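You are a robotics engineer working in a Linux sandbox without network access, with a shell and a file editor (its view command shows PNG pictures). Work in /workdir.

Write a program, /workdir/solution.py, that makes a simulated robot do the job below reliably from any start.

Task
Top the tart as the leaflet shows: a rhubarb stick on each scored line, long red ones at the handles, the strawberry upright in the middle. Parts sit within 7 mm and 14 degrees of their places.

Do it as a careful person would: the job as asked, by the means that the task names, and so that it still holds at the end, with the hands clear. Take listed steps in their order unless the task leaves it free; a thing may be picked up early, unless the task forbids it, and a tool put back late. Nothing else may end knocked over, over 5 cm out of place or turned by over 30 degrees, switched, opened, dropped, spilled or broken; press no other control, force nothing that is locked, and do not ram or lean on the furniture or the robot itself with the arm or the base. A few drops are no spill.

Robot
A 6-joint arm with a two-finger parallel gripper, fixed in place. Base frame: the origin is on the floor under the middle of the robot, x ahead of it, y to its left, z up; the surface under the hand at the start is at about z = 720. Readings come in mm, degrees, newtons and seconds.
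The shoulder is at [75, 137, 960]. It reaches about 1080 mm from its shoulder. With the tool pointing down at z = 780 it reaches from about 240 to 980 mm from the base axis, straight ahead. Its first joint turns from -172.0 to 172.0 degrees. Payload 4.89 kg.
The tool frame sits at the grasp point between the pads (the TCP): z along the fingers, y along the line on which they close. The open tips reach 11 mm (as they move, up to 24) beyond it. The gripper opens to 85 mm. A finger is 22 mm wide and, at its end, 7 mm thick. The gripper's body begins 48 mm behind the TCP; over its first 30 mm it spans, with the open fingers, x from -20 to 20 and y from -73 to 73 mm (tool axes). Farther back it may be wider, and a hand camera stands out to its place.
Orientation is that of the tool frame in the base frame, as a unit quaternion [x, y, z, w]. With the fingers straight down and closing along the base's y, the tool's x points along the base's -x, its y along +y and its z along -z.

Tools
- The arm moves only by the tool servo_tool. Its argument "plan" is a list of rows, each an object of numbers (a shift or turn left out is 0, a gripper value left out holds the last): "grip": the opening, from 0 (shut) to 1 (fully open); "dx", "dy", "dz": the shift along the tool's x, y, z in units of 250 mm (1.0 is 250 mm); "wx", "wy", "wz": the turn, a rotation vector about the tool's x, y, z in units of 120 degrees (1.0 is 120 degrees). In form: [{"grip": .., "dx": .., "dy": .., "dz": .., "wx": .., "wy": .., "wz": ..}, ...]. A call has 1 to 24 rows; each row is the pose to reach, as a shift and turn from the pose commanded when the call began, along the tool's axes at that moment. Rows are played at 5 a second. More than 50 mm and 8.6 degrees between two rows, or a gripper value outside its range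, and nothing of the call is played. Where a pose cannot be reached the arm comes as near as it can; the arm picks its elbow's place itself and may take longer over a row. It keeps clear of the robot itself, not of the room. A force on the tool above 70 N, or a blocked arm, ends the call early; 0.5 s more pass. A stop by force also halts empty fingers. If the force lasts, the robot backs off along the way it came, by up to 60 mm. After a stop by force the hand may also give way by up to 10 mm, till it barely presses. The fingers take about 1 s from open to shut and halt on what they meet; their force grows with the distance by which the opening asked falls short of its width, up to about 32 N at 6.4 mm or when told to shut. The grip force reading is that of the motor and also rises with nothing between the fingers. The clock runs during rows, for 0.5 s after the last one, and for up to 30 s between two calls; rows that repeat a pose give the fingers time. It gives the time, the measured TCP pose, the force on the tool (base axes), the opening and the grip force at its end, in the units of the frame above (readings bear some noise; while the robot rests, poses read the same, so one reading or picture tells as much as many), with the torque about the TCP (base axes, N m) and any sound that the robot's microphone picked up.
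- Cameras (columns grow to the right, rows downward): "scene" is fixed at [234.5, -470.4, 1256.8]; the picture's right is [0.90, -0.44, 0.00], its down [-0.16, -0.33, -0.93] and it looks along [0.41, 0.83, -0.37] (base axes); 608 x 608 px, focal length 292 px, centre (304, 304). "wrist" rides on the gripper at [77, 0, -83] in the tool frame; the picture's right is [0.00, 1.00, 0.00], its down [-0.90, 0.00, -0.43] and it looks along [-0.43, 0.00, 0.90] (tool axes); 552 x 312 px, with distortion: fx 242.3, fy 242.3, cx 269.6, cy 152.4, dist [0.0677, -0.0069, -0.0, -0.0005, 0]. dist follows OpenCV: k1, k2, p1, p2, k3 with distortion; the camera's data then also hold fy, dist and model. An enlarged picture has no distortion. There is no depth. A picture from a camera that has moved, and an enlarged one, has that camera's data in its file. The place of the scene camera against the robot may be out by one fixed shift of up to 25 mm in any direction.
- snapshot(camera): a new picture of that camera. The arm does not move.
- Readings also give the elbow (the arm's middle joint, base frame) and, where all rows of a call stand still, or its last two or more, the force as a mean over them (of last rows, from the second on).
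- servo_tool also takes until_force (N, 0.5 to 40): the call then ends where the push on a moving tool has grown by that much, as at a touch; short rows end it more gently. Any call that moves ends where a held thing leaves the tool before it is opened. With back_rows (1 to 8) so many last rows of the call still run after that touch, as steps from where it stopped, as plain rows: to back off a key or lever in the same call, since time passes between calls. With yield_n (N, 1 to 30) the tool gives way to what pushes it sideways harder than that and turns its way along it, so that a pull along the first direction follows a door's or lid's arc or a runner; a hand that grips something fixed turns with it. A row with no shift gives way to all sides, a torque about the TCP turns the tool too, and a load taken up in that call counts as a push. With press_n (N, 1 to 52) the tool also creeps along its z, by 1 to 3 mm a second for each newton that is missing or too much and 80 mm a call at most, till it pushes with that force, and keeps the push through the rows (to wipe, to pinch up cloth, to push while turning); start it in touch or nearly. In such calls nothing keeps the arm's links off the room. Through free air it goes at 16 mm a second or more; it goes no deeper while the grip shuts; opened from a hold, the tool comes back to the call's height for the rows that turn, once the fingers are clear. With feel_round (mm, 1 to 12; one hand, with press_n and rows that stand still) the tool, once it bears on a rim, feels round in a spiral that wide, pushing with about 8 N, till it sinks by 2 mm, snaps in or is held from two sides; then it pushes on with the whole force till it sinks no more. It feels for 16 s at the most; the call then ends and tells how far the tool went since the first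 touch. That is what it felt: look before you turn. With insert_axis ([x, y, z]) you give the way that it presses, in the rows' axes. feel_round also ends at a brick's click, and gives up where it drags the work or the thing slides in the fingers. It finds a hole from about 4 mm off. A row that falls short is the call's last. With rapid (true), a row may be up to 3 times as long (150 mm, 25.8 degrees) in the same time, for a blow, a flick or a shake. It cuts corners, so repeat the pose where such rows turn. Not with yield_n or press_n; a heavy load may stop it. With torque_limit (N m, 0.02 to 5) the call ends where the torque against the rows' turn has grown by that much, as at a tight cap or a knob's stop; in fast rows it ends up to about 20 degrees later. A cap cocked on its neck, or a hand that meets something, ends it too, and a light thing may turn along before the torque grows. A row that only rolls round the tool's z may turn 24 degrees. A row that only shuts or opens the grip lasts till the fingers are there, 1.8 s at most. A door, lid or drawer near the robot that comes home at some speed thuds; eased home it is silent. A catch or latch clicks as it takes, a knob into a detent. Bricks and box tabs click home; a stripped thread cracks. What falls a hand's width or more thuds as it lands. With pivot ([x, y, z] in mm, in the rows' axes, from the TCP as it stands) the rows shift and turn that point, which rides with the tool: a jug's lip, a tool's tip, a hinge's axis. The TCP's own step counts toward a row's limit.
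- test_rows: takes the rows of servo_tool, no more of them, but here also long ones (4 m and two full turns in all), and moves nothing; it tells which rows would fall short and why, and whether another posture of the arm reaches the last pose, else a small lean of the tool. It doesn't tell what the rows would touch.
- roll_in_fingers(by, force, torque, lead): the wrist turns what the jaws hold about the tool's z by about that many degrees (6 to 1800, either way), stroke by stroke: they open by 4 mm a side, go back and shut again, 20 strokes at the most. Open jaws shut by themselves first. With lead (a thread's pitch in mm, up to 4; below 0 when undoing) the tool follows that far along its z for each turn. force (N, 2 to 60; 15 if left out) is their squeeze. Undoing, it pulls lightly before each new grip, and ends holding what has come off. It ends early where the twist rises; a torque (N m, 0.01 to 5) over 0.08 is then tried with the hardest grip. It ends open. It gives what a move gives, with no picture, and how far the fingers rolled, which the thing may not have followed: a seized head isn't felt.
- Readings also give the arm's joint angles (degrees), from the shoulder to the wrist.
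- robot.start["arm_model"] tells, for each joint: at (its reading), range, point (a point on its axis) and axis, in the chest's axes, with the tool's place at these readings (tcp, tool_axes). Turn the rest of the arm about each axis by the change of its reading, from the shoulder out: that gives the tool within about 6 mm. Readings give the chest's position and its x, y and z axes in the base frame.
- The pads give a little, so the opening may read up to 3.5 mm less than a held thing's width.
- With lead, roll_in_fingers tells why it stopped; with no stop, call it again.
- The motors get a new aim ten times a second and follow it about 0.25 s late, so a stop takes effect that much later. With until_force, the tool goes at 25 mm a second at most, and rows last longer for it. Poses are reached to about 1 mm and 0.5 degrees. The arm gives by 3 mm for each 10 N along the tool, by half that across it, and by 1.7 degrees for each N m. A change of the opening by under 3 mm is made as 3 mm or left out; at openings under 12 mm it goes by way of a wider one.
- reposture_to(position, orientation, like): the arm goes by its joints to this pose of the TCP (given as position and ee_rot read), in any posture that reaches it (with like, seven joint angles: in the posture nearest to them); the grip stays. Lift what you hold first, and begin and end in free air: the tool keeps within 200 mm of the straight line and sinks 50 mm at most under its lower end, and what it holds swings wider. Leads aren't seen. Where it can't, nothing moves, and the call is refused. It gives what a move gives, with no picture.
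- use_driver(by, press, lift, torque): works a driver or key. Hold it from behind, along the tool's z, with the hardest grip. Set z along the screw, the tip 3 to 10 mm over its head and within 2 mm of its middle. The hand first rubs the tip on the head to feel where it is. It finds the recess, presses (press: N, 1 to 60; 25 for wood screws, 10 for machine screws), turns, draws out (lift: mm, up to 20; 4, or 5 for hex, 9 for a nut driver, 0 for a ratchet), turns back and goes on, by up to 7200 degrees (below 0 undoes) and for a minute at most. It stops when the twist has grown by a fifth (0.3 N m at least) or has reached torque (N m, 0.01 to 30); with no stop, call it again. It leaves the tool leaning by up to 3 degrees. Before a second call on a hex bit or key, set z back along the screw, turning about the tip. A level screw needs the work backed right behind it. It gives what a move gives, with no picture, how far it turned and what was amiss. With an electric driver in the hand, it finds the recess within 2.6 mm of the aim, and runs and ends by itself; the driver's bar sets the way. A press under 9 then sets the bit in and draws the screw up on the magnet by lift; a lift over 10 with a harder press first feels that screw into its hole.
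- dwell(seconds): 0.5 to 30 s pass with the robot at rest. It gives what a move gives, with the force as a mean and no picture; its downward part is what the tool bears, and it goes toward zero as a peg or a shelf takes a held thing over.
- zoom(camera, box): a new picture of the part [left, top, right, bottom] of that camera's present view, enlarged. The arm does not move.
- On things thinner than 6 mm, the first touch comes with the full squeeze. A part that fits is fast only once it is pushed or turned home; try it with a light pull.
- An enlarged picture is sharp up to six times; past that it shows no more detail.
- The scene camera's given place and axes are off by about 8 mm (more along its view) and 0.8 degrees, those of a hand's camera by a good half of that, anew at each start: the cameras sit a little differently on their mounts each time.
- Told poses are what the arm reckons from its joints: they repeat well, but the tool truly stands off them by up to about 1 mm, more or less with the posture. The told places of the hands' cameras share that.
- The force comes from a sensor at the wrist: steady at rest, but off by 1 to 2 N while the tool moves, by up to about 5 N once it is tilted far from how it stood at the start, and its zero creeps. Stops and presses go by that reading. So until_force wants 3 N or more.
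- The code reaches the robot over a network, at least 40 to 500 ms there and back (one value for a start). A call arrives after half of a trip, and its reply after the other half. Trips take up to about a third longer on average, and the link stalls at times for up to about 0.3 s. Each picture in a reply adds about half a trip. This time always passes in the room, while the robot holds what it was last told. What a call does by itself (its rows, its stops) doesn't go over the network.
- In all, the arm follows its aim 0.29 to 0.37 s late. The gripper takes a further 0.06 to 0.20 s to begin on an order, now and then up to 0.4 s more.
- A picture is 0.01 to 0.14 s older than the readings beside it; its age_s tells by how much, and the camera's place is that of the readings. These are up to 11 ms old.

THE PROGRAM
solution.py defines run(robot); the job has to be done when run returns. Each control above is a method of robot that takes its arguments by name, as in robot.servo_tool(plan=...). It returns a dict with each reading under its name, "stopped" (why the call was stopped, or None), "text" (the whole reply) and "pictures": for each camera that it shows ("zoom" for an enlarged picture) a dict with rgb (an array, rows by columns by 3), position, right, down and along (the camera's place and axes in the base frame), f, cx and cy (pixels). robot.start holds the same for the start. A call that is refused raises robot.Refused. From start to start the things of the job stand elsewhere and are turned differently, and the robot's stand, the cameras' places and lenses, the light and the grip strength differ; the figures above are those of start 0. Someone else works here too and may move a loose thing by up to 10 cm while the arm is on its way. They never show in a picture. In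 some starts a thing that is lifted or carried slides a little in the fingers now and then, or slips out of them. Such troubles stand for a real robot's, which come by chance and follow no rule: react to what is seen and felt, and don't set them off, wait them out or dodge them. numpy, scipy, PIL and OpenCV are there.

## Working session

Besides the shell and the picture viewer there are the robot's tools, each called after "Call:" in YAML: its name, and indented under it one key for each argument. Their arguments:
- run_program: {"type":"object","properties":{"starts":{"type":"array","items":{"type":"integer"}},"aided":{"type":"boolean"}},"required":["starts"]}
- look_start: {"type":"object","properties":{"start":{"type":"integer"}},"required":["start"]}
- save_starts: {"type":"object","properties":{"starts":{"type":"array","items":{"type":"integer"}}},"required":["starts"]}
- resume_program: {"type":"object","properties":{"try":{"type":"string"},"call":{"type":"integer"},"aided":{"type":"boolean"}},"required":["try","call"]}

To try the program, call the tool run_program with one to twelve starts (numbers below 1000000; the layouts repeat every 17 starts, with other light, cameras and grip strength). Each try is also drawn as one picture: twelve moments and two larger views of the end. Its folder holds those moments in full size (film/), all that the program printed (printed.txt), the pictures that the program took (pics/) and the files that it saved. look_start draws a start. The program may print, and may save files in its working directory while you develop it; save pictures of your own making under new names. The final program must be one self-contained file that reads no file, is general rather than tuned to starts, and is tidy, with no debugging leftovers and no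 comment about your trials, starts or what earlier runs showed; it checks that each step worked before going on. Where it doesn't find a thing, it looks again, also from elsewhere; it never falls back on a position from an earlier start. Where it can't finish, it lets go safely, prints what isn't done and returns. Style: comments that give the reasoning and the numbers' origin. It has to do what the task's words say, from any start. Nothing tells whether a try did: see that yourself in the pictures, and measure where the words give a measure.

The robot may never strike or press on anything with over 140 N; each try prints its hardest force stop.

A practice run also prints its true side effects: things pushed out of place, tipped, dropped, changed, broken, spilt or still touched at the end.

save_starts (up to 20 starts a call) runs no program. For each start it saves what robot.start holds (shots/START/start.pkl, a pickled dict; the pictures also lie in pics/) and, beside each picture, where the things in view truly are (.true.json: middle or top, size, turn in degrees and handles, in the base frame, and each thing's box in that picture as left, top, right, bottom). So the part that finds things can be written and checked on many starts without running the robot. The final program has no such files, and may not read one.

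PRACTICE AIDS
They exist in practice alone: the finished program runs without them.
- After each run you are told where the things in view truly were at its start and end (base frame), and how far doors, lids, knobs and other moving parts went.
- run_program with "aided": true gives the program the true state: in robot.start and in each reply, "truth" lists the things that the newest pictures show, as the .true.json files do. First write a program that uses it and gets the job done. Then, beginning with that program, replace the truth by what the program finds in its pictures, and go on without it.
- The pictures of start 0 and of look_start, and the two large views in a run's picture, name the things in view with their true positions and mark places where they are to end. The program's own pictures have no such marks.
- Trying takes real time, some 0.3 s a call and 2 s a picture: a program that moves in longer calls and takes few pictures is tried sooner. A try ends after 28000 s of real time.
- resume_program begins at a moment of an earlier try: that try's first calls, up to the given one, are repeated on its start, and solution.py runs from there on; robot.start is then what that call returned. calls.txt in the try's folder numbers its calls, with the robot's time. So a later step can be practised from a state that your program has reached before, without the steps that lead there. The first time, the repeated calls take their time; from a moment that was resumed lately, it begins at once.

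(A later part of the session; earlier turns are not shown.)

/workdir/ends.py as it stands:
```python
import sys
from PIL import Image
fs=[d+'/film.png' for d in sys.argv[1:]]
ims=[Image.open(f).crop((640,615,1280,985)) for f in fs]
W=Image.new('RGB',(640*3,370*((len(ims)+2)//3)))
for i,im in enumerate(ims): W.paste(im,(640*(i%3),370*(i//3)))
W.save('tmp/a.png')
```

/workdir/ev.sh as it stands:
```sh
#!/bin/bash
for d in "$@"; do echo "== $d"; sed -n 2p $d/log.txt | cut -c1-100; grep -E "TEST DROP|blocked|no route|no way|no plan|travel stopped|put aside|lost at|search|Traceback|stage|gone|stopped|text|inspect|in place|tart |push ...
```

Call:
run_program:
  starts: [23,24,25,27,28,29,30,31]
  aided: true

```text
start 23: the program ran to its end; ended at 1280 s after 469 calls; force stops 0; side effects: none; picture: runs/043_start23/film.png
truly, at the start (base frame, mm): long red rhubarb stick middle [500.0, 722.0, 736.0], turned -129.0 degrees; long green rhubarb stick middle [224.0, 629.0, 736.0], turned -169.0 degrees; long red rhubarb stick middle [581.0, 231.0, 736.0], turned -96.0 degrees; long green rhubarb stick middle [432.0, 712.0, 736.0], turned 36.0 degrees; long red rhubarb stick middle [392.0, 753.0, 736.0], turned 51.0 degrees; long green rhubarb stick middle [736.0, 215.0, 736.0], turned -154.0 degrees; long red rhubarb stick middle [677.0, 230.0, 736.0], turned 42.0 degrees; long green rhubarb stick middle [364.0, 695.0, 736.0], turned -47.0 degrees; long red rhubarb stick middle [606.0, 72.0, 732.0], turned -5.0 degrees; long green rhubarb stick middle [612.0, 161.0, 736.0], turned 44.0 degrees; long red rhubarb stick middle [358.0, 595.0, 736.0], turned -174.0 degrees; long green rhubarb stick middle [729.0, 315.0, 736.0], turned 136.0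 degrees; short pink rhubarb stick middle [273.0, 435.0, 728.0], turned 9.0 degrees; short pink rhubarb stick middle [636.0, 269.0, 736.0], turned 52.0 degrees; short pink rhubarb stick middle [667.0, 317.0, 736.0], turned -12.0 degrees; short pink rhubarb stick middle [819.0, 275.0, 736.0], turned 177.0 degrees
truly, at the end (base frame, mm): long red rhubarb stick middle [611.0, 467.0, 750.0], turned -165.0 degrees; long green rhubarb stick middle [510.0, 526.0, 750.0], turned -75.0 degrees; long red rhubarb stick middle [451.0, 423.0, 750.0], turned -165.0 degrees; long green rhubarb stick middle [609.0, 423.0, 750.0], turned -16.0 degrees; long red rhubarb stick middle [552.0, 525.0, 750.0], turned 75.0 degrees; long green rhubarb stick middle [590.0, 503.0, 750.0], turned 45.0 degrees; long red rhubarb stick middle [510.0, 366.0, 750.0], turned 75.0 degrees; long green rhubarb stick middle [450.0, 468.0, 750.0], turned -15.0 degrees; long red rhubarb stick middle [588.0, 386.0, 750.0], turned -45.0 degrees; long green rhubarb stick middle [472.0, 386.0, 750.0], turned 45.0 degrees; long red rhubarb stick middle [472.0, 504.0, 750.0], turned 135.0 degrees; long green rhubarb stick middle [552.0, 366.0, 750.0], turned -75.0 degrees; short pink rhubarb stick middle [495.0, 454.0, 750.0], turned -15.0 degrees; short pink rhubarb stick middle [505.0, 419.0, 750.0], turned 45.0 degrees; short pink rhubarb stick middle [540.0, 409.0, 750.0], turned -75.0 degrees; short pink rhubarb stick middle [521.0, 481.0, 750.0], turned 105.0 degrees
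The tart is topped.
clock 1277.0 calls 469 views 163 cpu 272

start 24: the program ran to its end; ended at 984 s after 388 calls; force stops 0; side effects: none; picture: runs/043_start24/film.png
truly, at the start (base frame, mm): long red rhubarb stick middle [487.0, 623.0, 736.0], turned 140.0 degrees; long green rhubarb stick middle [220.0, 561.0, 736.0], turned 113.0 degrees; long red rhubarb stick middle [616.0, 162.0, 736.0], turned 53.0 degrees; long green rhubarb stick middle [411.0, 635.0, 736.0], turned 36.0 degrees; long red rhubarb stick middle [370.0, 699.0, 736.0], turned 147.0 degrees; long green rhubarb stick middle [763.0, 149.0, 736.0], turned 43.0 degrees; long red rhubarb stick middle [740.0, 207.0, 736.0], turned -155.0 degrees; long green rhubarb stick middle [311.0, 663.0, 736.0], turned 24.0 degrees; long red rhubarb stick middle [721.0, 109.0, 736.0], turned -72.0 degrees; long green rhubarb stick middle [656.0, 122.0, 736.0], turned 42.0 degrees; long red rhubarb stick middle [435.0, 512.0, 732.0], turned 39.0 degrees; long green rhubarb stick middle [815.0, 267.0, 736.0], turned 86.0 degrees; short pink rhubarb stick middle [352.0, 462.0, 736.0], turned 144.0 degrees; short pink rhubarb stick middle [643.0, 239.0, 736.0], turned 147.0 degrees; short pink rhubarb stick middle [716.0, 284.0, 736.0], turned -121.0 degrees; short pink rhubarb stick middle [955.0, 325.0, 728.0], turned 120.0 degrees
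truly, at the end (base frame, mm): long red rhubarb stick middle [508.0, 469.0, 750.0], turned 135.0 degrees; long green rhubarb stick middle [545.0, 490.0, 750.0], turned -75.0 degrees; long red rhubarb stick middle [544.0, 331.0, 750.0], turned 75.0 degrees; long green rhubarb stick middle [485.0, 432.0, 750.0], turned -15.0 degrees; long red rhubarb stick middle [587.0, 490.0, 750.0], turned 75.0 degrees; long green rhubarb stick middle [645.0, 389.0, 750.0], turned 165.0 degrees; long red rhubarb stick middle [623.0, 351.0, 750.0], turned 135.0 degrees; long green rhubarb stick middle [624.0, 468.0, 750.0], turned 45.0 degrees; long red rhubarb stick middle [646.0, 431.0, 750.0], turned 15.0 degrees; long green rhubarb stick middle [508.0, 352.0, 750.0], turned 45.0 degrees; long red rhubarb stick middle [487.0, 389.0, 750.0], turned 15.0 degrees; long green rhubarb stick middle [587.0, 330.0, 750.0], turned 104.0 degrees; short pink rhubarb stick middle [530.0, 421.0, 750.0], turned 164.0 degrees; short pink rhubarb stick middle [576.0, 374.0, 750.0], turned 105.0 degrees; short pink rhubarb stick middle [539.0, 384.0, 750.0], turned -136.0 degrees; short pink rhubarb stick middle [556.0, 446.0, 750.0], turned 105.0 degrees
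The tart is topped.
clock 983.0 calls 388 views 132 cpu 222

start 25: the program ran to its end; ended at 4534 s after 1409 calls; force stops 0; side effects: none; picture: runs/043_start25/film.png
truly, at the start (base frame, mm): long red rhubarb stick middle [356.0, 751.0, 736.0], turned -21.0 degrees; long green rhubarb stick middle [139.0, 680.0, 736.0], turned -45.0 degrees; long red rhubarb stick middle [512.0, 286.0, 736.0], turned 114.0 degrees; long green rhubarb stick middle [369.0, 850.0, 734.0], turned 1.0 degrees; long red rhubarb stick middle [302.0, 821.0, 736.0], turned 50.0 degrees; long green rhubarb stick middle [661.0, 268.0, 736.0], turned 87.0 degrees; long red rhubarb stick middle [642.0, 330.0, 736.0], turned 38.0 degrees; long red rhubarb stick middle [611.0, 223.0, 736.0], turned 51.0 degrees; long green rhubarb stick middle [572.0, 265.0, 736.0], turned 40.0 degrees; long red rhubarb stick middle [317.0, 729.0, 736.0], turned 130.0 degrees; long green rhubarb stick middle [711.0, 395.0, 736.0], turned 43.0 degrees; short pink rhubarb stick middle [583.0, 349.0, 736.0], turned -124.0 degrees; short pink rhubarb stick middle [742.0, 457.0, 735.0], turned -155.0 degrees; short pink rhubarb stick middle [834.0, 422.0, 728.0], turned 176.0 degrees; strawberry middle [386.0, 374.0, 735.0], turned -147.0 degrees; tart dish middle [495.0, 552.0, 736.0], turned -45.0 degrees
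truly, at the end (base frame, mm): long red rhubarb stick middle [415.0, 529.0, 750.0], turned 15.0 degrees; long green rhubarb stick middle [457.0, 574.0, 751.0], turned -17.0 degrees; long red rhubarb stick middle [472.0, 473.0, 750.0], turned 75.0 degrees; long green rhubarb stick middle [414.0, 569.0, 750.0], turned -23.0 degrees; long red rhubarb stick middle [515.0, 632.0, 750.0], turned 75.0 degrees; long green rhubarb stick middle [517.0, 472.0, 750.0], turned -75.0 degrees; long red rhubarb stick middle [555.0, 493.0, 750.0], turned -45.0 degrees; long green rhubarb stick middle [552.0, 612.0, 750.0], turned -135.0 degrees; long red rhubarb stick middle [574.0, 573.0, 750.0], turned 15.0 degrees; long green rhubarb stick middle [574.0, 529.0, 750.0], turned 166.0 degrees; long red rhubarb stick middle [436.0, 610.0, 750.0], turned 135.0 degrees; long green rhubarb stick middle [436.0, 494.0, 750.0], turned 45.0 degrees; short pink rhubarb stick middle [457.0, 556.0, 750.0], turned 163.0 degrees; short pink rhubarb stick middle [469.0, 526.0, 750.0], turned -135.0 degrees; short pink rhubarb stick middle [504.0, 515.0, 750.0], turned -75.0 degrees; short pink rhubarb stick middle [531.0, 543.0, 750.0], turned 165.0 degrees
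Not done: the pink stick 30 degrees from the handle; the pink stick 330 degrees from the handle; the green stick 330 degrees from the handle
clock 4531.7 calls 1409 views 718 cpu 2179

start 27: the program ran to its end; ended at 1687 s after 604 calls; force stops 0; side effects: tart berry broken; picture: runs/043_start27/film.png
truly, at the start (base frame, mm): long red rhubarb stick middle [600.0, 711.0, 728.0], turned 141.0 degrees; long green rhubarb stick middle [195.0, 578.0, 728.0], turned 127.0 degrees; long red rhubarb stick middle [558.0, 227.0, 728.0], turned 20.0 degrees; long green rhubarb stick middle [458.0, 766.0, 736.0], turned 30.0 degrees; long green rhubarb stick middle [810.0, 272.0, 736.0], turned 42.0 degrees; long red rhubarb stick middle [733.0, 318.0, 736.0], turned 72.0 degrees; long green rhubarb stick middle [349.0, 739.0, 736.0], turned -122.0 degrees; long red rhubarb stick middle [741.0, 206.0, 736.0], turned 52.0 degrees; long green rhubarb stick middle [646.0, 225.0, 735.0], turned 16.0 degrees; long red rhubarb stick middle [399.0, 609.0, 736.0], turned 166.0 degrees; long green rhubarb stick middle [825.0, 362.0, 736.0], turned -132.0 degrees; short pink rhubarb stick middle [351.0, 449.0, 728.0], turned 147.0 degrees; short pink rhubarb stick middle [718.0, 431.0, 728.0], turned -126.0 degrees; short pink rhubarb stick middle [785.0, 440.0, 736.0], turned 147.0 degrees; short pink rhubarb stick middle [891.0, 365.0, 736.0], turned -163.0 degrees; short pink rhubarb stick middle [291.0, 558.0, 736.0], turned 179.0 degrees
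truly, at the end (base frame, mm): long red rhubarb stick middle [644.0, 502.0, 750.0], turned -165.0 degrees; long green rhubarb stick middle [544.0, 559.0, 750.0], turned -75.0 degrees; long red rhubarb stick middle [487.0, 459.0, 750.0], turned 15.0 degrees; long green rhubarb stick middle [484.0, 503.0, 750.0], turned -16.0 degrees; long red rhubarb stick middle [588.0, 562.0, 750.0], turned 75.0 degrees; long green rhubarb stick middle [646.0, 459.0, 750.0], turned -15.0 degrees; long red rhubarb stick middle [545.0, 402.0, 750.0], turned 75.0 degrees; long green rhubarb stick middle [624.0, 538.0, 750.0], turned -135.0 degrees; long red rhubarb stick middle [624.0, 423.0, 750.0], turned 137.0 degrees; long green rhubarb stick middle [507.0, 422.0, 750.0], turned 45.0 degrees; long red rhubarb stick middle [507.0, 538.0, 750.0], turned 135.0 degrees; long green rhubarb stick middle [588.0, 401.0, 750.0], turned -75.0 degrees; short pink rhubarb stick middle [530.0, 491.0, 750.0], turned 165.0 degrees; short pink rhubarb stick middle [541.0, 455.0, 750.0], turned -135.0 degrees; short pink rhubarb stick middle [575.0, 444.0, 750.0], turned 105.0 degrees; short pink rhubarb stick middle [555.0, 516.0, 750.0], turned 105.0 degrees
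The tart is topped.
clock 1686.0 calls 604 views 223 cpu 444

start 28: the program ran to its end; ended at 1236 s after 558 calls; force stops 0; side effects: none; picture: runs/043_start28/film.png
truly, at the start (base frame, mm): long red rhubarb stick middle [383.0, 676.0, 736.0], turned 57.0 degrees; long green rhubarb stick middle [140.0, 571.0, 736.0], turned 14.0 degrees; long red rhubarb stick middle [448.0, 302.0, 728.0], turned 115.0 degrees; long green rhubarb stick middle [342.0, 732.0, 736.0], turned -1.0 degrees; long red rhubarb stick middle [269.0, 754.0, 736.0], turned 25.0 degrees; long green rhubarb stick middle [693.0, 219.0, 736.0], turned 43.0 degrees; long red rhubarb stick middle [652.0, 260.0, 736.0], turned 40.0 degrees; long green rhubarb stick middle [155.0, 654.0, 733.0], turned -153.0 degrees; long red rhubarb stick middle [643.0, 175.0, 736.0], turned 38.0 degrees; long green rhubarb stick middle [585.0, 192.0, 736.0], turned 42.0 degrees; long red rhubarb stick middle [337.0, 628.0, 736.0], turned -117.0 degrees; long green rhubarb stick middle [750.0, 388.0, 735.0], turned 100.0 degrees; short pink rhubarb stick middle [218.0, 447.0, 728.0], turned 132.0 degrees; short pink rhubarb stick middle [596.0, 285.0, 736.0], turned 10.0 degrees; short pink rhubarb stick middle [663.0, 335.0, 736.0], turned 130.0 degrees; short pink rhubarb stick middle [282.0, 664.0, 736.0], turned -174.0 degrees
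truly, at the end (base frame, mm): long red rhubarb stick middle [555.0, 423.0, 750.0], turned 135.0 degrees; long green rhubarb stick middle [474.0, 560.0, 750.0], turned -75.0 degrees; long red rhubarb stick middle [415.0, 459.0, 750.0], turned -165.0 degrees; long green rhubarb stick middle [416.0, 502.0, 750.0], turned -15.0 degrees; long red rhubarb stick middle [576.0, 502.0, 750.0], turned 15.0 degrees; long green rhubarb stick middle [516.0, 402.0, 750.0], turned 105.0 degrees; long red rhubarb stick middle [473.0, 401.0, 750.0], turned 76.0 degrees; long green rhubarb stick middle [555.0, 540.0, 750.0], turned -135.0 degrees; long red rhubarb stick middle [517.0, 561.0, 750.0], turned 75.0 degrees; long green rhubarb stick middle [437.0, 423.0, 750.0], turned 45.0 degrees; long red rhubarb stick middle [435.0, 540.0, 750.0], turned -45.0 degrees; long green rhubarb stick middle [576.0, 459.0, 750.0], turned -15.0 degrees; short pink rhubarb stick middle [521.0, 507.0, 750.0], turned 45.0 degrees; short pink rhubarb stick middle [461.0, 490.0, 750.0], turned -15.0 degrees; short pink rhubarb stick middle [471.0, 456.0, 750.0], turned -136.0 degrees; short pink rhubarb stick middle [504.0, 444.0, 750.0], turned 108.0 degrees
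The tart is topped.
clock 1235.7 calls 558 views 175 cpu 277

start 29: the program ran to its end; ended at 1224 s after 517 calls; force stops 0; side effects: none; picture: runs/043_start29/film.png
truly, at the start (base frame, mm): long red rhubarb stick middle [457.0, 751.0, 728.0], turned -53.0 degrees; long green rhubarb stick middle [230.0, 581.0, 736.0], turned -147.0 degrees; long red rhubarb stick middle [505.0, 150.0, 728.0], turned -37.0 degrees; long green rhubarb stick middle [372.0, 663.0, 736.0], turned 38.0 degrees; long red rhubarb stick middle [424.0, 724.0, 728.0], turned 132.0 degrees; long green rhubarb stick middle [728.0, 184.0, 736.0], turned 43.0 degrees; long red rhubarb stick middle [688.0, 224.0, 736.0], turned 40.0 degrees; long red rhubarb stick middle [689.0, 134.0, 736.0], turned -30.0 degrees; long green rhubarb stick middle [592.0, 128.0, 736.0], turned 93.0 degrees; long red rhubarb stick middle [402.0, 592.0, 736.0], turned 118.0 degrees; long green rhubarb stick middle [816.0, 354.0, 728.0], turned -57.0 degrees; short pink rhubarb stick middle [304.0, 509.0, 736.0], turned 159.0 degrees; short pink rhubarb stick middle [633.0, 285.0, 736.0], turned -39.0 degrees; short pink rhubarb stick middle [715.0, 332.0, 736.0], turned 50.0 degrees; short pink rhubarb stick middle [795.0, 251.0, 736.0], turned 43.0 degrees; short pink rhubarb stick middle [307.0, 594.0, 736.0], turned 48.0 degrees
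truly, at the end (base frame, mm): long red rhubarb stick middle [551.0, 525.0, 750.0], turned -105.0 degrees; long green rhubarb stick middle [588.0, 504.0, 750.0], turned -135.0 degrees; long red rhubarb stick middle [449.0, 423.0, 750.0], turned 15.0 degrees; long green rhubarb stick middle [450.0, 467.0, 750.0], turned -15.0 degrees; long red rhubarb stick middle [610.0, 467.0, 750.0], turned 15.0 degrees; long green rhubarb stick middle [611.0, 424.0, 750.0], turned -15.0 degrees; long red rhubarb stick middle [510.0, 366.0, 750.0], turned 74.0 degrees; long green rhubarb stick middle [508.0, 525.0, 750.0], turned 105.0 degrees; long red rhubarb stick middle [589.0, 386.0, 750.0], turned -45.0 degrees; long green rhubarb stick middle [472.0, 387.0, 750.0], turned 45.0 degrees; long red rhubarb stick middle [471.0, 504.0, 750.0], turned 135.0 degrees; long green rhubarb stick middle [552.0, 365.0, 750.0], turned 105.0 degrees; short pink rhubarb stick middle [494.0, 455.0, 750.0], turned 165.0 degrees; short pink rhubarb stick middle [505.0, 418.0, 750.0], turned -135.0 degrees; short pink rhubarb stick middle [540.0, 409.0, 750.0], turned 105.0 degrees; short pink rhubarb stick middle [568.0, 435.0, 750.0], turned -15.0 degrees
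The tart is topped.
clock 1222.3 calls 517 views 167 cpu 250

start 30: the program ran to its end; ended at 3775 s after 1239 calls; force stops 0; side effects: none; picture: runs/043_start30/film.png
truly, at the start (base frame, mm): long green rhubarb stick middle [120.0, 776.0, 734.0], turned -110.0 degrees; long red rhubarb stick middle [469.0, 344.0, 736.0], turned -18.0 degrees; long green rhubarb stick middle [316.0, 825.0, 736.0], turned 35.0 degrees; long red rhubarb stick middle [347.0, 910.0, 732.0], turned 16.0 degrees; long green rhubarb stick middle [689.0, 343.0, 736.0], turned -50.0 degrees; long red rhubarb stick middle [656.0, 406.0, 736.0], turned -166.0 degrees; long green rhubarb stick middle [147.0, 839.0, 727.0], turned -135.0 degrees; long red rhubarb stick middle [590.0, 258.0, 736.0], turned 53.0 degrees; long green rhubarb stick middle [544.0, 319.0, 736.0], turned 54.0 degrees; long red rhubarb stick middle [286.0, 718.0, 736.0], turned 51.0 degrees; long green rhubarb stick middle [730.0, 487.0, 733.0], turned -17.0 degrees; short pink rhubarb stick middle [312.0, 650.0, 728.0], turned -124.0 degrees; short pink rhubarb stick middle [576.0, 395.0, 736.0], turned -167.0 degrees; short pink rhubarb stick middle [679.0, 530.0, 735.0], turned -11.0 degrees; short pink rhubarb stick middle [741.0, 417.0, 736.0], turned 134.0 degrees; short pink rhubarb stick middle [255.0, 777.0, 736.0], turned -113.0 degrees
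truly, at the end (base frame, mm): long red rhubarb stick middle [401.0, 646.0, 750.0], turned 135.0 degrees; long green rhubarb stick middle [518.0, 646.0, 750.0], turned -135.0 degrees; long red rhubarb stick middle [438.0, 507.0, 750.0], turned -105.0 degrees; long green rhubarb stick middle [380.0, 609.0, 750.0], turned -15.0 degrees; long red rhubarb stick middle [481.0, 669.0, 750.0], turned 75.0 degrees; long green rhubarb stick middle [538.0, 565.0, 750.0], turned 165.0 degrees; long red rhubarb stick middle [519.0, 527.0, 750.0], turned 135.0 degrees; long green rhubarb stick middle [438.0, 668.0, 750.0], turned -75.0 degrees; long red rhubarb stick middle [497.0, 600.0, 757.0], turned 21.0 degrees; long green rhubarb stick middle [402.0, 530.0, 750.0], turned 45.0 degrees; long red rhubarb stick middle [380.0, 565.0, 750.0], turned 13.0 degrees; long green rhubarb stick middle [480.0, 508.0, 750.0], turned -75.0 degrees; short pink rhubarb stick middle [423.0, 597.0, 750.0], turned 165.0 degrees; short pink rhubarb stick middle [434.0, 561.0, 750.0], turned -135.0 degrees; short pink rhubarb stick middle [451.0, 622.0, 750.0], turned -75.0 degrees; short pink rhubarb stick middle [469.0, 552.0, 750.0], turned 105.0 degrees
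Not done: the strawberry; the red stick 240 degrees from the handle
clock 3775.2 calls 1239 views 541 cpu 1885

start 31: the program ran to its end; ended at 3731 s after 976 calls; force stops 0; side effects: none; picture: runs/043_start31/film.png
truly, at the start (base frame, mm): long green rhubarb stick middle [76.0, 570.0, 736.0], turned -129.0 degrees; long red rhubarb stick middle [315.0, 353.0, 728.0], turned 57.0 degrees; long red rhubarb stick middle [250.0, 771.0, 736.0], turned 151.0 degrees; long green rhubarb stick middle [643.0, 239.0, 736.0], turned 54.0 degrees; long red rhubarb stick middle [605.0, 257.0, 736.0], turned -135.0 degrees; long green rhubarb stick middle [150.0, 732.0, 734.0], turned -2.0 degrees; long red rhubarb stick middle [519.0, 110.0, 735.0], turned 12.0 degrees; long green rhubarb stick middle [515.0, 192.0, 736.0], turned 42.0 degrees; long red rhubarb stick middle [243.0, 598.0, 736.0], turned 52.0 degrees; long green rhubarb stick middle [649.0, 327.0, 736.0], turned 44.0 degrees; short pink rhubarb stick middle [235.0, 531.0, 734.0], turned -45.0 degrees; short pink rhubarb stick middle [528.0, 334.0, 736.0], turned 75.0 degrees; short pink rhubarb stick middle [570.0, 378.0, 736.0], turned -135.0 degrees; short pink rhubarb stick middle [689.0, 287.0, 736.0], turned 43.0 degrees; strawberry middle [267.0, 397.0, 735.0], turned -80.0 degrees; end panel middle [742.0, 241.0, 806.0], turned 45.0 degrees
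truly, at the end (base frame, mm): long red rhubarb stick middle [362.0, 539.0, 750.0], turned 133.0 degrees; long green rhubarb stick middle [402.0, 561.0, 750.0], turned -75.0 degrees; long red rhubarb stick middle [345.0, 460.0, 750.0], turned 15.0 degrees; long green rhubarb stick middle [343.0, 502.0, 750.0], turned -15.0 degrees; long red rhubarb stick middle [504.0, 502.0, 750.0], turned -165.0 degrees; long green rhubarb stick middle [503.0, 460.0, 750.0], turned -15.0 degrees; long red rhubarb stick middle [402.0, 403.0, 750.0], turned -105.0 degrees; long green rhubarb stick middle [482.0, 540.0, 750.0], turned 45.0 degrees; long red rhubarb stick middle [445.0, 562.0, 750.0], turned 74.0 degrees; long green rhubarb stick middle [366.0, 423.0, 750.0], turned 45.0 degrees; long red rhubarb stick middle [481.0, 422.0, 750.0], turned 135.0 degrees; long green rhubarb stick middle [444.0, 402.0, 750.0], turned 105.0 degrees; short pink rhubarb stick middle [386.0, 480.0, 750.0], turned -13.0 degrees; short pink rhubarb stick middle [397.0, 455.0, 750.0], turned 45.0 degrees; short pink rhubarb stick middle [434.0, 444.0, 750.0], turned -75.0 degrees; short pink rhubarb stick middle [461.0, 472.0, 750.0], turned -15.0 degrees
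Not done: the pink stick 30 degrees from the handle
clock 3729.9 calls 976 views 438 cpu 1741
```

```bash
cd /workdir && python3 ends.py runs/043_start25 runs/043_start27 runs/043_start30 runs/043_start31; ./ev.sh runs/043_start25 | grep -v "tart (" | cut -c1-120 | head -70
```

```text
== runs/043_start25
[65s c28 v14] parts {'strawberry': 1, 'pink': 6, 'red': 6, 'green': 6}
[65s c28 v14] calibrated [2.4 2.3 1.9] [-0.02, 0.05, 0.22] 0.13 7 6 tart [495.7 552.  741.6] 135.1
[217s c85 v34]   plan stage 12.7 w 35 47 lean 32 in hand [-4.   0.  25.1] goal [299.7 540.  727.6] y-150 p0 r0
[262s c101 v37]   TEST DROP at [342.2 534.2 800.9]
[266s c103 v37]   travel stopped [342.6 533.7 800.7] [-0.6, 0.1, -0.3]
[266s c103 v37]   lost at [342.6 533.7 800.7] 3.5
[268s c105 v38] inspect
[322s c125 v46]   over clutter [798.4 334.6 940.6] 5 96 [ 768.9  167.1 1200.6] 485 0
[392s c145 v50]   plan stage 10.8 w 32 44 lean 10 in hand [ 4.   0.  20.4] goal [299.7 540.  727.6] y180 p0 r0
[724s c280 v90]   plan stage 9.8 w 50 62 lean 15 in hand [ 0.   0.  17.9] goal [299.7 540.  727.6] y0 p0 r0
[737s c284 v90]   TEST DROP at [338.4 650.3 792.7]
[741s c286 v90]   travel stopped [338.4 650.5 792.8] [-0.2, 0.0, 0.0]
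[741s c286 v90]   lost at [338.4 650.5 792.8] 37.5
[784s c298 v94]   TEST DROP at [388.8 601.2 810.5]
[788s c300 v94]   travel stopped [388.8 601.2 810.6] [-0.1, -0.2, -0.4]
[788s c300 v94]   lost at [388.8 601.2 810.6] 7.2
[788s c300 v94] inspect
[853s c329 v106]   TEST DROP at [462.9 450.2 803.9]
[857s c331 v106]   travel stopped [463.1 450.1 803.9] [0.5, -0.7, -0.2]
[857s c331 v106]   lost at [463.1 450.1 803.9] 7.2
[857s c331 v106] inspect
[970s c376 v122]   TEST DROP at [453.2 567.6 830.7]
[974s c378 v122]   travel stopped [454.2 567.2 830.8] [-0.1, -0.4, -0.4]
[974s c378 v122]   lost at [454.2 567.2 830.8] 7.2
[974s c378 v122] inspect
[1011s c392 v131]   plan stage 14.1 w 53 65 lean 33 in hand [-4.   0.  22.2] goal [299.7 540.  729.5] y-30 p0 r-15
[1026s c397 v131] inspect
[1078s c413 v141]   no plan
[1078s c413 v141] inspect
[1118s c431 v150]   TEST DROP at [430.  615.6 785.3]
[1131s c437 v151] inspect
[1152s c449 v159]   plan stage 24.9 w 19 31 lean 3 in hand [-8.   0.  18.4] goal [299.7 540.  727.5] y120 p0 r-177
[1203s c463 v163] inspect
[1247s c479 v173]   no plan
[1247s c479 v173] inspect
[1295s c495 v183]   no plan
[1295s c495 v183] inspect
[1380s c517 v194]   plan stage 15.9 w 21 28 lean 51 in hand [16.   0.  22.6] goal [449.7 360.  727.6] y-90 p0 r0
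[1389s c521 v194] inspect
[1434s c537 v204]   no plan
[1434s c537 v204] inspect
[1489s c553 v214]   no plan
[1489s c553 v214] inspect
[1546s c569 v224]   no plan
[1546s c569 v224] inspect
[1598s c585 v234]   no plan
[1598s c585 v234] inspect
[1613s c593 v240] search pink
[1727s c615 v251]   no plan
[1727s c615 v251] inspect
[1781s c631 v261]   no plan
[1781s c631 v261] inspect
[1796s c639 v267] search pink
[1935s c661 v278]   no plan
[1935s c661 v278] inspect
[1949s c669 v284] search pink
[2097s c691 v295]   no plan
[2097s c691 v295] inspect
[2124s c703 v303]   plan stage 19.9 w 50 62 lean 50 in hand [-4.   0.  20.4] goal [299.7 540.  728.6] y120 p0 r-102
[2154s c716 v306]   plan stage 13.2 w 50 62 lean 40 in hand [-0.   0.  20.4] goal [335.7 712.  737.5] y90 p0 r-15
[2212s c740 v311]   put aside
[2222s c744 v311]   lost at [293.5 545.6 795.3] 26.5
[2226s c746 v312] inspect
[2266s c758 v320]   in place already
[2306s c775 v326]   plan stage 21.2 w 50 62 lean 40 in hand [-0.   0.  22.9] goal [299.7 540.  728.7] y90 p0 r87
[2320s c779 v326]   TEST DROP at [358.2 498.3 812. ]
[2324s c781 v326]   travel stopped [358.3 498.1 811.8] [1.2, 1.3, 1.3]
[2324s c781 v326]   lost at [358.3 498.1 811.8] 38.5
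[2329s c783 v327] inspect
```

View /workdir/tmp/a.png

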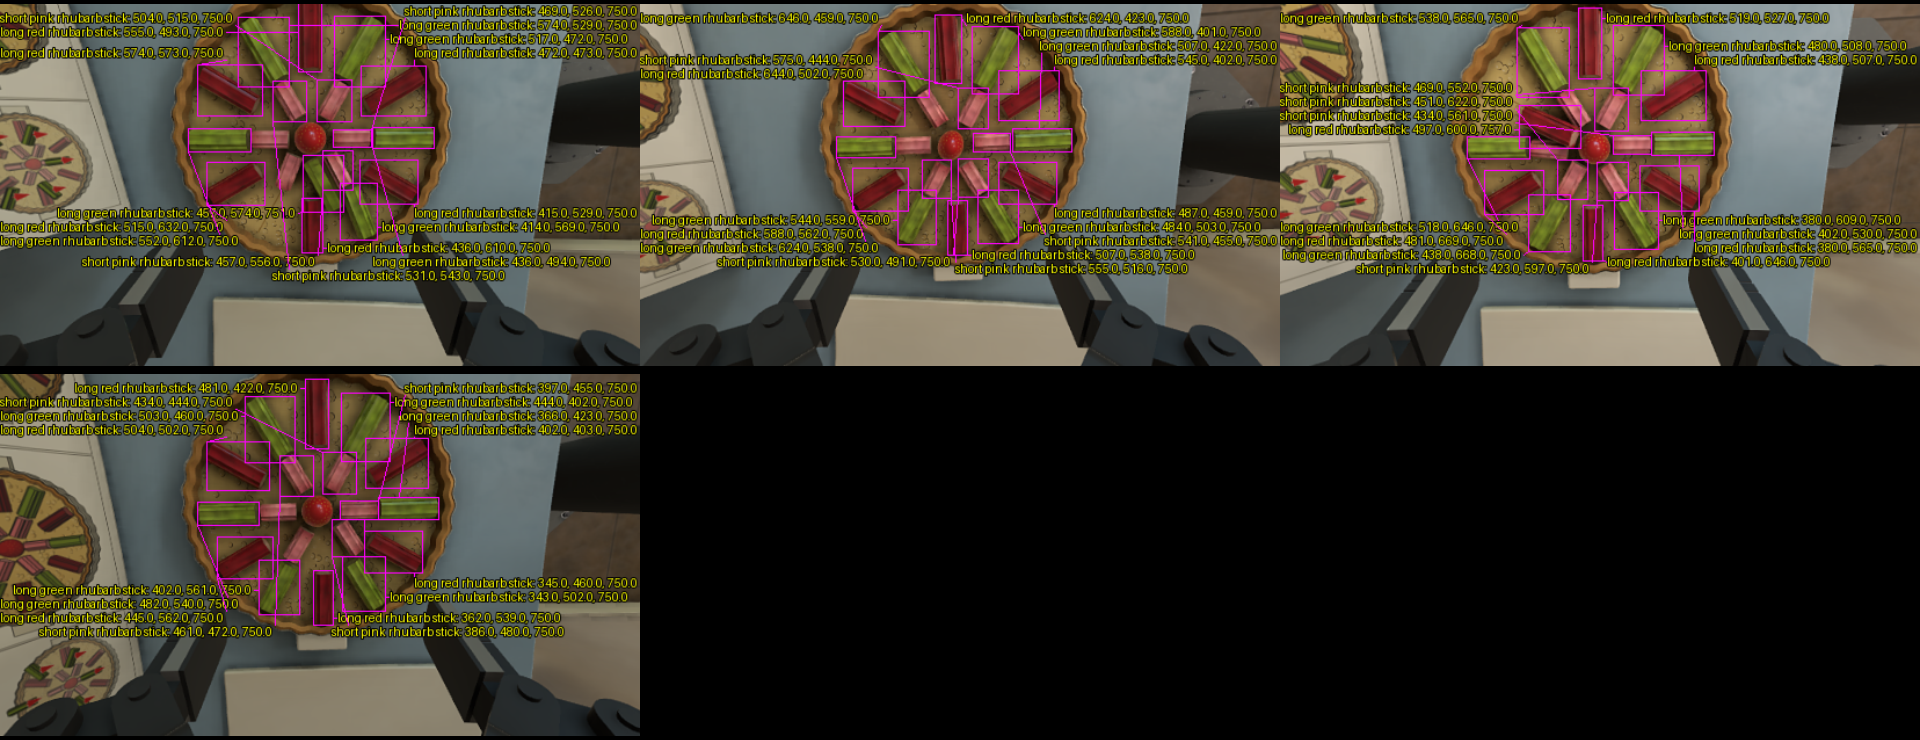

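```bash
cd /workdir && awk '/970s c376/{f=1} f' runs/043_start25/log.txt | grep -v "check .* off \[[0-2]\.[0-9] *[0-5]\.[0-9]\]" | grep -v "tart (" | cut -c1-160 | head -75
```

```text
[970s c376 v122]   TEST DROP at [453.2 567.6 830.7]
[974s c378 v122]   travel stopped [454.2 567.2 830.8] [-0.1, -0.4, -0.4]
[974s c378 v122]   lost at [454.2 567.2 830.8] 7.2
[974s c378 v122] inspect
[979s c381 v124]   check red 120 0.66 off [1.  0.2] | TRUE d[-1.6  0.1  0.4] dyaw -0 tilt 0
[979s c381 v124]   check strawberry 0 0.85 off [0.6 0. ] 
[979s c382 v125]   check pink 30 0.54 off [1.6 1. ] | TRUE d[ 0.  -0.2  0.4] dyaw -0 tilt 0
[979s c382 v125]   check red 60 0.78 off [2.  0.3] | TRUE d[-0.3  0.3  0.4] dyaw -0 tilt 0
[987s c386 v128]   check green 90 0.85 off [0.7 0. ] | TRUE d[-0.8  0.2  0.4] dyaw -0 tilt 0
[987s c386 v128] slot green 210 try 2 part green [452.4 582.3 749.6] 0.73
[998s c388 v129]   fit green 1 0.4 [446.5 582.3 766.6] y-134 p-90 r58 | TRUE d[ 7.5 -3.3 -8.6] dyaw -67 tilt 49 cert inf cover [0.86]
[1005s c390 v130]   fit green 2 0.71 [455.  579.4 757.9] y-21 p2 r-48 | TRUE d[-1.  -0.4  0.1] dyaw -0 tilt 49 cert 15.5 cover [0.87, 0.93]
[1011s c392 v131]   fit green 3 0.74 [455.  579.2 758. ] y-21 p1 r-48 | TRUE d[-1.  -0.2 -0. ] dyaw -0 tilt 49 cert 22.7 cover [0.86, 0.93, 0.96]
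[1011s c392 v131]   plan stage 14.1 w 53 65 lean 33 in hand [-4.   0.  22.2] goal [299.7 540.  729.5] y-30 p0 r-15
[1022s c395 v131]   gripped 44.0 0.1 width 50.0 [1.3, -0.2, 0.1] off [-0.8 -0.2  0. ]
[1026s c397 v131] inspect
[1028s c400 v133]   check red 120 0.68 off [1.  0.3] | TRUE d[-1.8 -0.   0.4] dyaw -0 tilt 0
[1028s c400 v133]   check strawberry 0 0.82 off [0.9 0. ] 
[1028s c401 v134]   check pink 30 0.58 off [3.  0.3] | TRUE d[-0.7  0.2  0.4] dyaw -1 tilt 0
[1028s c401 v134]   check red 0 0.76 off [3.6 6.4] | TRUE d[-0.4 -0.8  0.4] dyaw -1 tilt 0
[1028s c402 v135]   check pink 210 0.9 off [1.  0.1] | TRUE d[-1.1 -0.1  0.4] dyaw -0 tilt 0
[1028s c402 v135]   check pink 330 0.8 off [2.8 8.3] | TRUE d[-0.5  0.1  0.4] dyaw -0 tilt 0
[1036s c405 v137]   check green 90 0.87 off [0.5 0. ] | TRUE d[-0.9  0.2  0.4] dyaw -0 tilt 0
[1036s c405 v137] slot pink 330 try 2 part pink [488.8 589.4 749.6] 0.86
[1047s c407 v138]   fit pink 1 0.45 [490.8 590.3 749.6] y-62 p0 r0 | TRUE d[-2.8 -1.3  0.4] dyaw -5 tilt 0 cert 11.5 cover [0.84]
[1060s c409 v139]   fit pink 2 0.45 [488.6 588.7 749.6] y-67 p-0 r-0 | TRUE d[-0.6  0.3  0.4] dyaw 0 tilt 0 cert 26.0 cover [0.79, 0.85]
[1068s c411 v140]   fit pink 3 0.53 [488.7 588.8 750.8] y-68 p3 r-0 | TRUE d[-0.7  0.2 -0.8] dyaw 1 tilt 0 cert 26.4 cover [0.8, 0.83, 0.83]
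[1078s c413 v141]   fit pink 4 0.48 [489.  589.  749.6] y-67 p-0 r0 | TRUE d[-1.  -0.   0.4] dyaw -0 tilt 0 cert 35.7 cover [0.81, 0.84, 0.82, 0.82]
[1078s c413 v141]   no plan
[1078s c413 v141] inspect
[1087s c416 v143]   check red 180 0.72 off [1. 0.] | TRUE d[-0.1 -0.5  0.4] dyaw -0 tilt 0
[1087s c416 v143]   check strawberry 0 0.82 off [1.1 0. ] 
[1087s c418 v145]   check pink 210 0.87 off [1.  0.2] | TRUE d[-1.  -0.3  0.4] dyaw -0 tilt 0
[1095s c421 v147]   check green 90 0.83 off [0.5 0. ] | TRUE d[-1.   0.3  0.4] dyaw -0 tilt 0
[1095s c421 v147] slot pink 330 try 3 part red [436.5 614.  749.6] 0.89
[1100s c423 v148]   fit red 1 0.75 [437.3 614.6 749.6] y141 p0 r-0 | TRUE d[-0.3 -1.6  0.4] dyaw -0 tilt 0 cert 8.1 cover [0.92]
[1104s c425 v149]   fit red 2 0.7 [437.6 614.2 749.6] y142 p0 r-0 | TRUE d[-0.6 -1.2  0.4] dyaw -1 tilt 0 cert 22.0 cover [0.9, 0.88]
[1104s c425 v149]   plan final 3.1 w 19 31 lean 0 in hand [ 8.   0.  18.4] goal [437.2 610.2 749.6] y135 p0 r0
[1112s c427 v149]   gripped 18.5 11.1 width 18.6 [0.6, 0.0, 0.7] off [-0.2 -1.   0.5]
[1115s c430 v150]   in hand 0.65 [ 0.9  0.1 -0. ] [ 0.  -0.1 -0. ] | TRUE d[0.  1.9 0.3] dyaw 1 tilt 1
[1118s c431 v150]   TEST DROP at [430.  615.6 785.3]
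[1127s c434 v150]   touch [-0.  -0.6 -2.2]
[1131s c437 v151]   check red 0 0.0 off [ 18.6 100.6] | TRUE ?
[1131s c437 v151] inspect
[1136s c440 v153]   check red 180 0.73 off [1.2 0. ] | TRUE d[-0.2 -0.3  0.4] dyaw -0 tilt 0
[1136s c440 v153]   check strawberry 0 0.83 off [1. 0.] 
[1136s c442 v155]   check pink 210 0.87 off [1.  0.4] | TRUE d[-1.2 -0.1  0.4] dyaw -0 tilt 0
[1143s c445 v157] slot pink 330 try 4 part red [463.5 637.  749.6] 0.89
[1148s c447 v158]   fit red 1 0.84 [464.1 634.9 749.5] y134 p0 r-177 | TRUE d[-1.1 -0.9  0.5] dyaw -0 tilt 177 cert 3.9 cover [0.98]
[1152s c449 v159]   fit red 2 0.77 [464.1 634.6 749.5] y134 p0 r-177 | TRUE d[-1.1 -0.6  0.5] dyaw -0 tilt 177 cert 5.3 cover [0.98, 0.91]
[1152s c449 v159]   plan stage 24.9 w 19 31 lean 3 in hand [-8.   0.  18.4] goal [299.7 540.  727.5] y120 p0 r-177
[1160s c451 v159]   gripped 18.5 11.3 width 18.6 [0.5, 0.2, 0.3] off [-1.1 -1.   0.4]
[1164s c454 v160]   in hand 0.66 [ 1.4  0.  -0.1] [ 0.  -0.2 -0. ] | TRUE d[0.5 1.5 1. ] dyaw -0 tilt 180
[1170s c455 v160]   touch [-0.2 -1.1  0.8]
[1174s c457 v160] slot pink 330 try 5 part green [456.9 580.  749.6] 0.81
[1183s c459 v161]   fit green 1 0.48 [459.  577.7 749.6] y160 p-0 r-0 | TRUE d[-1.   0.3  1.4] dyaw 1 tilt 102 cert 2.5 cover [0.81]
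[1193s c461 v162]   fit green 2 0.51 [457.7 576.9 753.6] y-20 p2 r15 | TRUE d[ 0.3  1.1 -2.6] dyaw 1 tilt 102 cert 2.3 cover [0.74, 0.86]
[1203s c463 v163]   fit green 3 0.39 [458.1 577.6 752. ] y-18 p-1 r12 | TRUE d[-0.1  0.4 -1. ] dyaw -1 tilt 102 cert 1.2 cover [0.78, 0.86, 0.83]
[1203s c463 v163] inspect
[1209s c466 v165]   check red 180 0.73 off [1. 0.] | TRUE d[ 0.1 -0.2  0.4] dyaw -0 tilt 0
[1209s c466 v165]   check strawberry 0 0.83 off [0.8 0. ] 
[1209s c467 v166]   check pink 30 0.58 off [3.  1.2] | TRUE d[-0.4  0.   0.4] dyaw -1 tilt 0
[1216s c471 v169]   check green 90 0.85 off [0.6 0. ] | TRUE d[-0.9  0.1  0.4] dyaw -0 tilt 0
[1216s c471 v169] slot pink 330 try 6 part pink [488.7 589.6 749.6] 0.86
[1226s c473 v170]   fit pink 1 0.49 [490.7 590.2 749.6] y-61 p0 r0 | TRUE d[-2.7 -1.2  0.4] dyaw -6 tilt 0 cert 7.9 cover [0.85]
[1234s c475 v171]   fit pink 2 0.6 [489.  589.2 751.1] y-68 p3 r0 | TRUE d[-1.  -0.2 -1.1] dyaw 1 tilt 0 cert 17.7 cover [0.83, 0.86]
[1242s c477 v172]   fit pink 3 0.53 [489.6 589.6 749.6] y-66 p-0 r0 | TRUE d[-1.6 -0.6  0.4] dyaw -1 tilt 0 cert 21.4 cover [0.84, 0.87, 0.83]
[1247s c479 v173]   fit pink 4 0.57 [489.1 589.2 750.7] y-67 p2 r0 | TRUE d[-1.1 -0.2 -0.7] dyaw -0 tilt 0 cert 34.3 cover [0.84, 0.86, 0.82, 0.87]
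[1247s c479 v173]   no plan
[1247s c479 v173] inspect
[1254s c482 v175]   check red 180 0.73 off [0.9 0. ] | TRUE d[-0.  -0.6  0.4] dyaw -0 tilt 0
[1254s c482 v175]   check strawberry 0 0.82 off [1.1 0. ] 
[1262s c487 v179]   check green 90 0.84 off [0.6 0. ] | TRUE d[-1.  -0.   0.4] dyaw -0 tilt 0
[1262s c487 v179] slot pink 330 try 7 part pink [488.7 589.1 749.6] 0.86
[1272s c489 v180]   fit pink 1 0.48 [490.5 590.2 749.6] y-62 p0 r0 | TRUE d[-2.5 -1.2  0.4] dyaw -5 tilt 0 cert 9.9 cover [0.85]
```

```bash
cd /workdir && grep -E "TEST DROP|strawberry|berry|blocked|stopped:|put aside|no plan" runs/043_start27/log.txt | grep -v "check strawberry 0 0.[6-9]. off \[[0-2]" | cut -c1-170 | head -70
```

```text
[72s c28 v14] parts {'strawberry': 1, 'pink': 6, 'red': 6, 'green': 6}
[72s c28 v14] slot strawberry 0 try 1 part strawberry [372.  391.  734.9] 0.89
[91s c30 v15]   fit strawberry 1 0.95 [372.1 389.3 734.7] y1 p0 r-0  cert inf cover [0.96]
[95s c32 v16]   fit strawberry 2 0.91 [371.8 389.7 734.7] y-1 p-0 r-0  cert inf cover [0.95, 0.94]
[103s c35 v16]   berry 28.0 28.0 0.7
[106s c37 v16]   berry 27.8 28.0 0.2
[109s c39 v16]   berry 27.6 28.0 0.1
[112s c41 v16]   berry 27.4 27.5 1.2
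[116s c43 v16]   TEST DROP at [556.6 475.9 812.8]
[129s c49 v18] slot strawberry 0 try 2 part strawberry [556.3 474.7 756.9] 0.91
[134s c51 v19]   fit strawberry 1 0.82 [557.  475.  756.7] y-6 p-0 r-0  cert inf cover [0.89]
[137s c53 v20]   fit strawberry 2 0.86 [557.  474.7 756.7] y-7 p-0 r0  cert inf cover [0.89, 0.9]
[146s c56 v20]   berry 28.0 28.5 0.0
[149s c58 v20]   berry 27.8 28.5 0.1
[152s c60 v20]   berry 27.6 28.0 0.9
[160s c64 v21]   TEST DROP at [566.8 481.8 774.7]
[170s c70 v22]   check strawberry 0 0.49 off [1.1 0. ] 
[617s c233 v68]   TEST DROP at [514.3 392.  813. ]
[632s c240 v71]   check strawberry 0 0.46 off [1.2 0. ] 
[792s c298 v90]   TEST DROP at [369.3 467.6 769.5]
[940s c350 v104]   TEST DROP at [481.2 551.6 806.2]
[946s c356 v107]   check strawberry 0 0.44 off [1.3 0. ] 
[956s c360 v110] slot strawberry 0 try 3 part strawberry [566.9 481.3 756.9] 0.88
[966s c362 v111]   fit strawberry 1 0.48 [568.4 482.5 756.7] y0 p0 r0  cert inf cover [0.77]
[978s c364 v112]   fit strawberry 2 0.49 [568.8 482.4 756.7] y2 p0 r0  cert inf cover [0.77, 0.82]
[986s c366 v113]   fit strawberry 3 0.49 [568.5 482.5 756.7] y1 p0 r-0  cert inf cover [0.77, 0.82, 0.8]
[995s c368 v114]   fit strawberry 4 0.45 [568.7 482.3 756.7] y-1 p0 r-0  cert inf cover [0.77, 0.82, 0.8, 0.78]
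[995s c368 v114]   no plan
[1012s c376 v120] slot strawberry 0 try 4 part strawberry [566.8 481.6 756.9] 0.88
[1026s c378 v121]   fit strawberry 1 0.5 [568.3 482.6 756.7] y-0 p0 r0  cert inf cover [0.77]
[1039s c380 v122]   fit strawberry 2 0.48 [568.9 482.2 756.7] y-3 p0 r-0  cert inf cover [0.76, 0.81]
[1047s c382 v123]   fit strawberry 3 0.47 [568.4 482.4 756.7] y-15 p0 r-0  cert inf cover [0.77, 0.81, 0.8]
[1056s c384 v124]   fit strawberry 4 0.44 [568.6 482.3 756.7] y-16 p0 r0  cert inf cover [0.77, 0.81, 0.8, 0.78]
[1056s c384 v124]   no plan
[1074s c392 v130] slot strawberry 0 try 5 part green [474.9 548.1 762.2] 0.57
[1103s c402 v133]   TEST DROP at [483.9 508.5 812. ]
[1122s c412 v139] slot strawberry 0 try 6 part green [482.5 501.8 750.2] 0.83
[1131s c416 v141] slot strawberry 0 try 7 part strawberry [566.6 481.6 756.9] 0.88
[1143s c418 v142]   fit strawberry 1 0.5 [568.3 482.6 756.7] y0 p0 r0  cert inf cover [0.77]
[1153s c420 v143]   fit strawberry 2 0.49 [568.7 482.5 756.7] y0 p0 r0  cert inf cover [0.76, 0.82]
[1160s c422 v144]   fit strawberry 3 0.47 [568.3 482.4 756.7] y0 p0 r-0  cert inf cover [0.77, 0.82, 0.8]
[1168s c424 v145]   fit strawberry 4 0.45 [568.6 482.3 756.7] y-0 p0 r-0  cert inf cover [0.77, 0.82, 0.79, 0.78]
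[1168s c424 v145]   no plan
[1184s c432 v151] slot strawberry 0 try 8 part strawberry [566.4 481.5 756.9] 0.86
[1194s c434 v152]   fit strawberry 1 0.5 [564.2 480.7 756.7] y15 p-0 r0  cert inf cover [0.75]
[1204s c436 v153]   fit strawberry 2 0.49 [568.9 482.  757.6] y22 p-2 r7  cert inf cover [0.77, 0.8]
[1210s c438 v154]   fit strawberry 3 0.46 [568.9 482.2 756.7] y16 p0 r0  cert inf cover [0.76, 0.82, 0.78]
[1219s c440 v155]   fit strawberry 4 0.45 [568.6 482.3 756.7] y16 p0 r-0  cert inf cover [0.76, 0.82, 0.78, 0.8]
[1219s c440 v155]   no plan
[1234s c448 v161] search strawberry
[1296s c462 v168] slot strawberry 0 try 10 part strawberry [567.1 480.  756.9] 0.72
[1311s c464 v169]   fit strawberry 1 0.53 [569.1 482.4 756.7] y-10 p-0 r-0  cert inf cover [0.82]
[1321s c466 v170]   fit strawberry 2 0.49 [568.8 482.4 756.7] y-14 p0 r0  cert inf cover [0.82, 0.76]
[1327s c468 v171]   fit strawberry 3 0.46 [568.9 482.4 756.7] y-14 p0 r0  cert inf cover [0.82, 0.76, 0.78]
[1335s c470 v172]   fit strawberry 4 0.46 [568.6 482.4 756.7] y-15 p0 r0  cert inf cover [0.82, 0.77, 0.78, 0.8]
[1335s c470 v172]   no plan
[1413s c502 v185]   TEST DROP at [801.3 368.8 792.8]
[1652s c592 v215] slot strawberry 0 try 5 part strawberry [566.4 481.5 756.9] 0.86
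[1664s c594 v216]   fit strawberry 1 0.5 [564.4 480.8 756.7] y8 p-0 r-0  cert inf cover [0.76]
[1674s c596 v217]   fit strawberry 2 0.43 [564.3 481.2 756.7] y12 p0 r0  cert inf cover [0.75, 0.77]
[1677s c599 v219]   check strawberry 0 0.47 off [1.3 0. ] 
```

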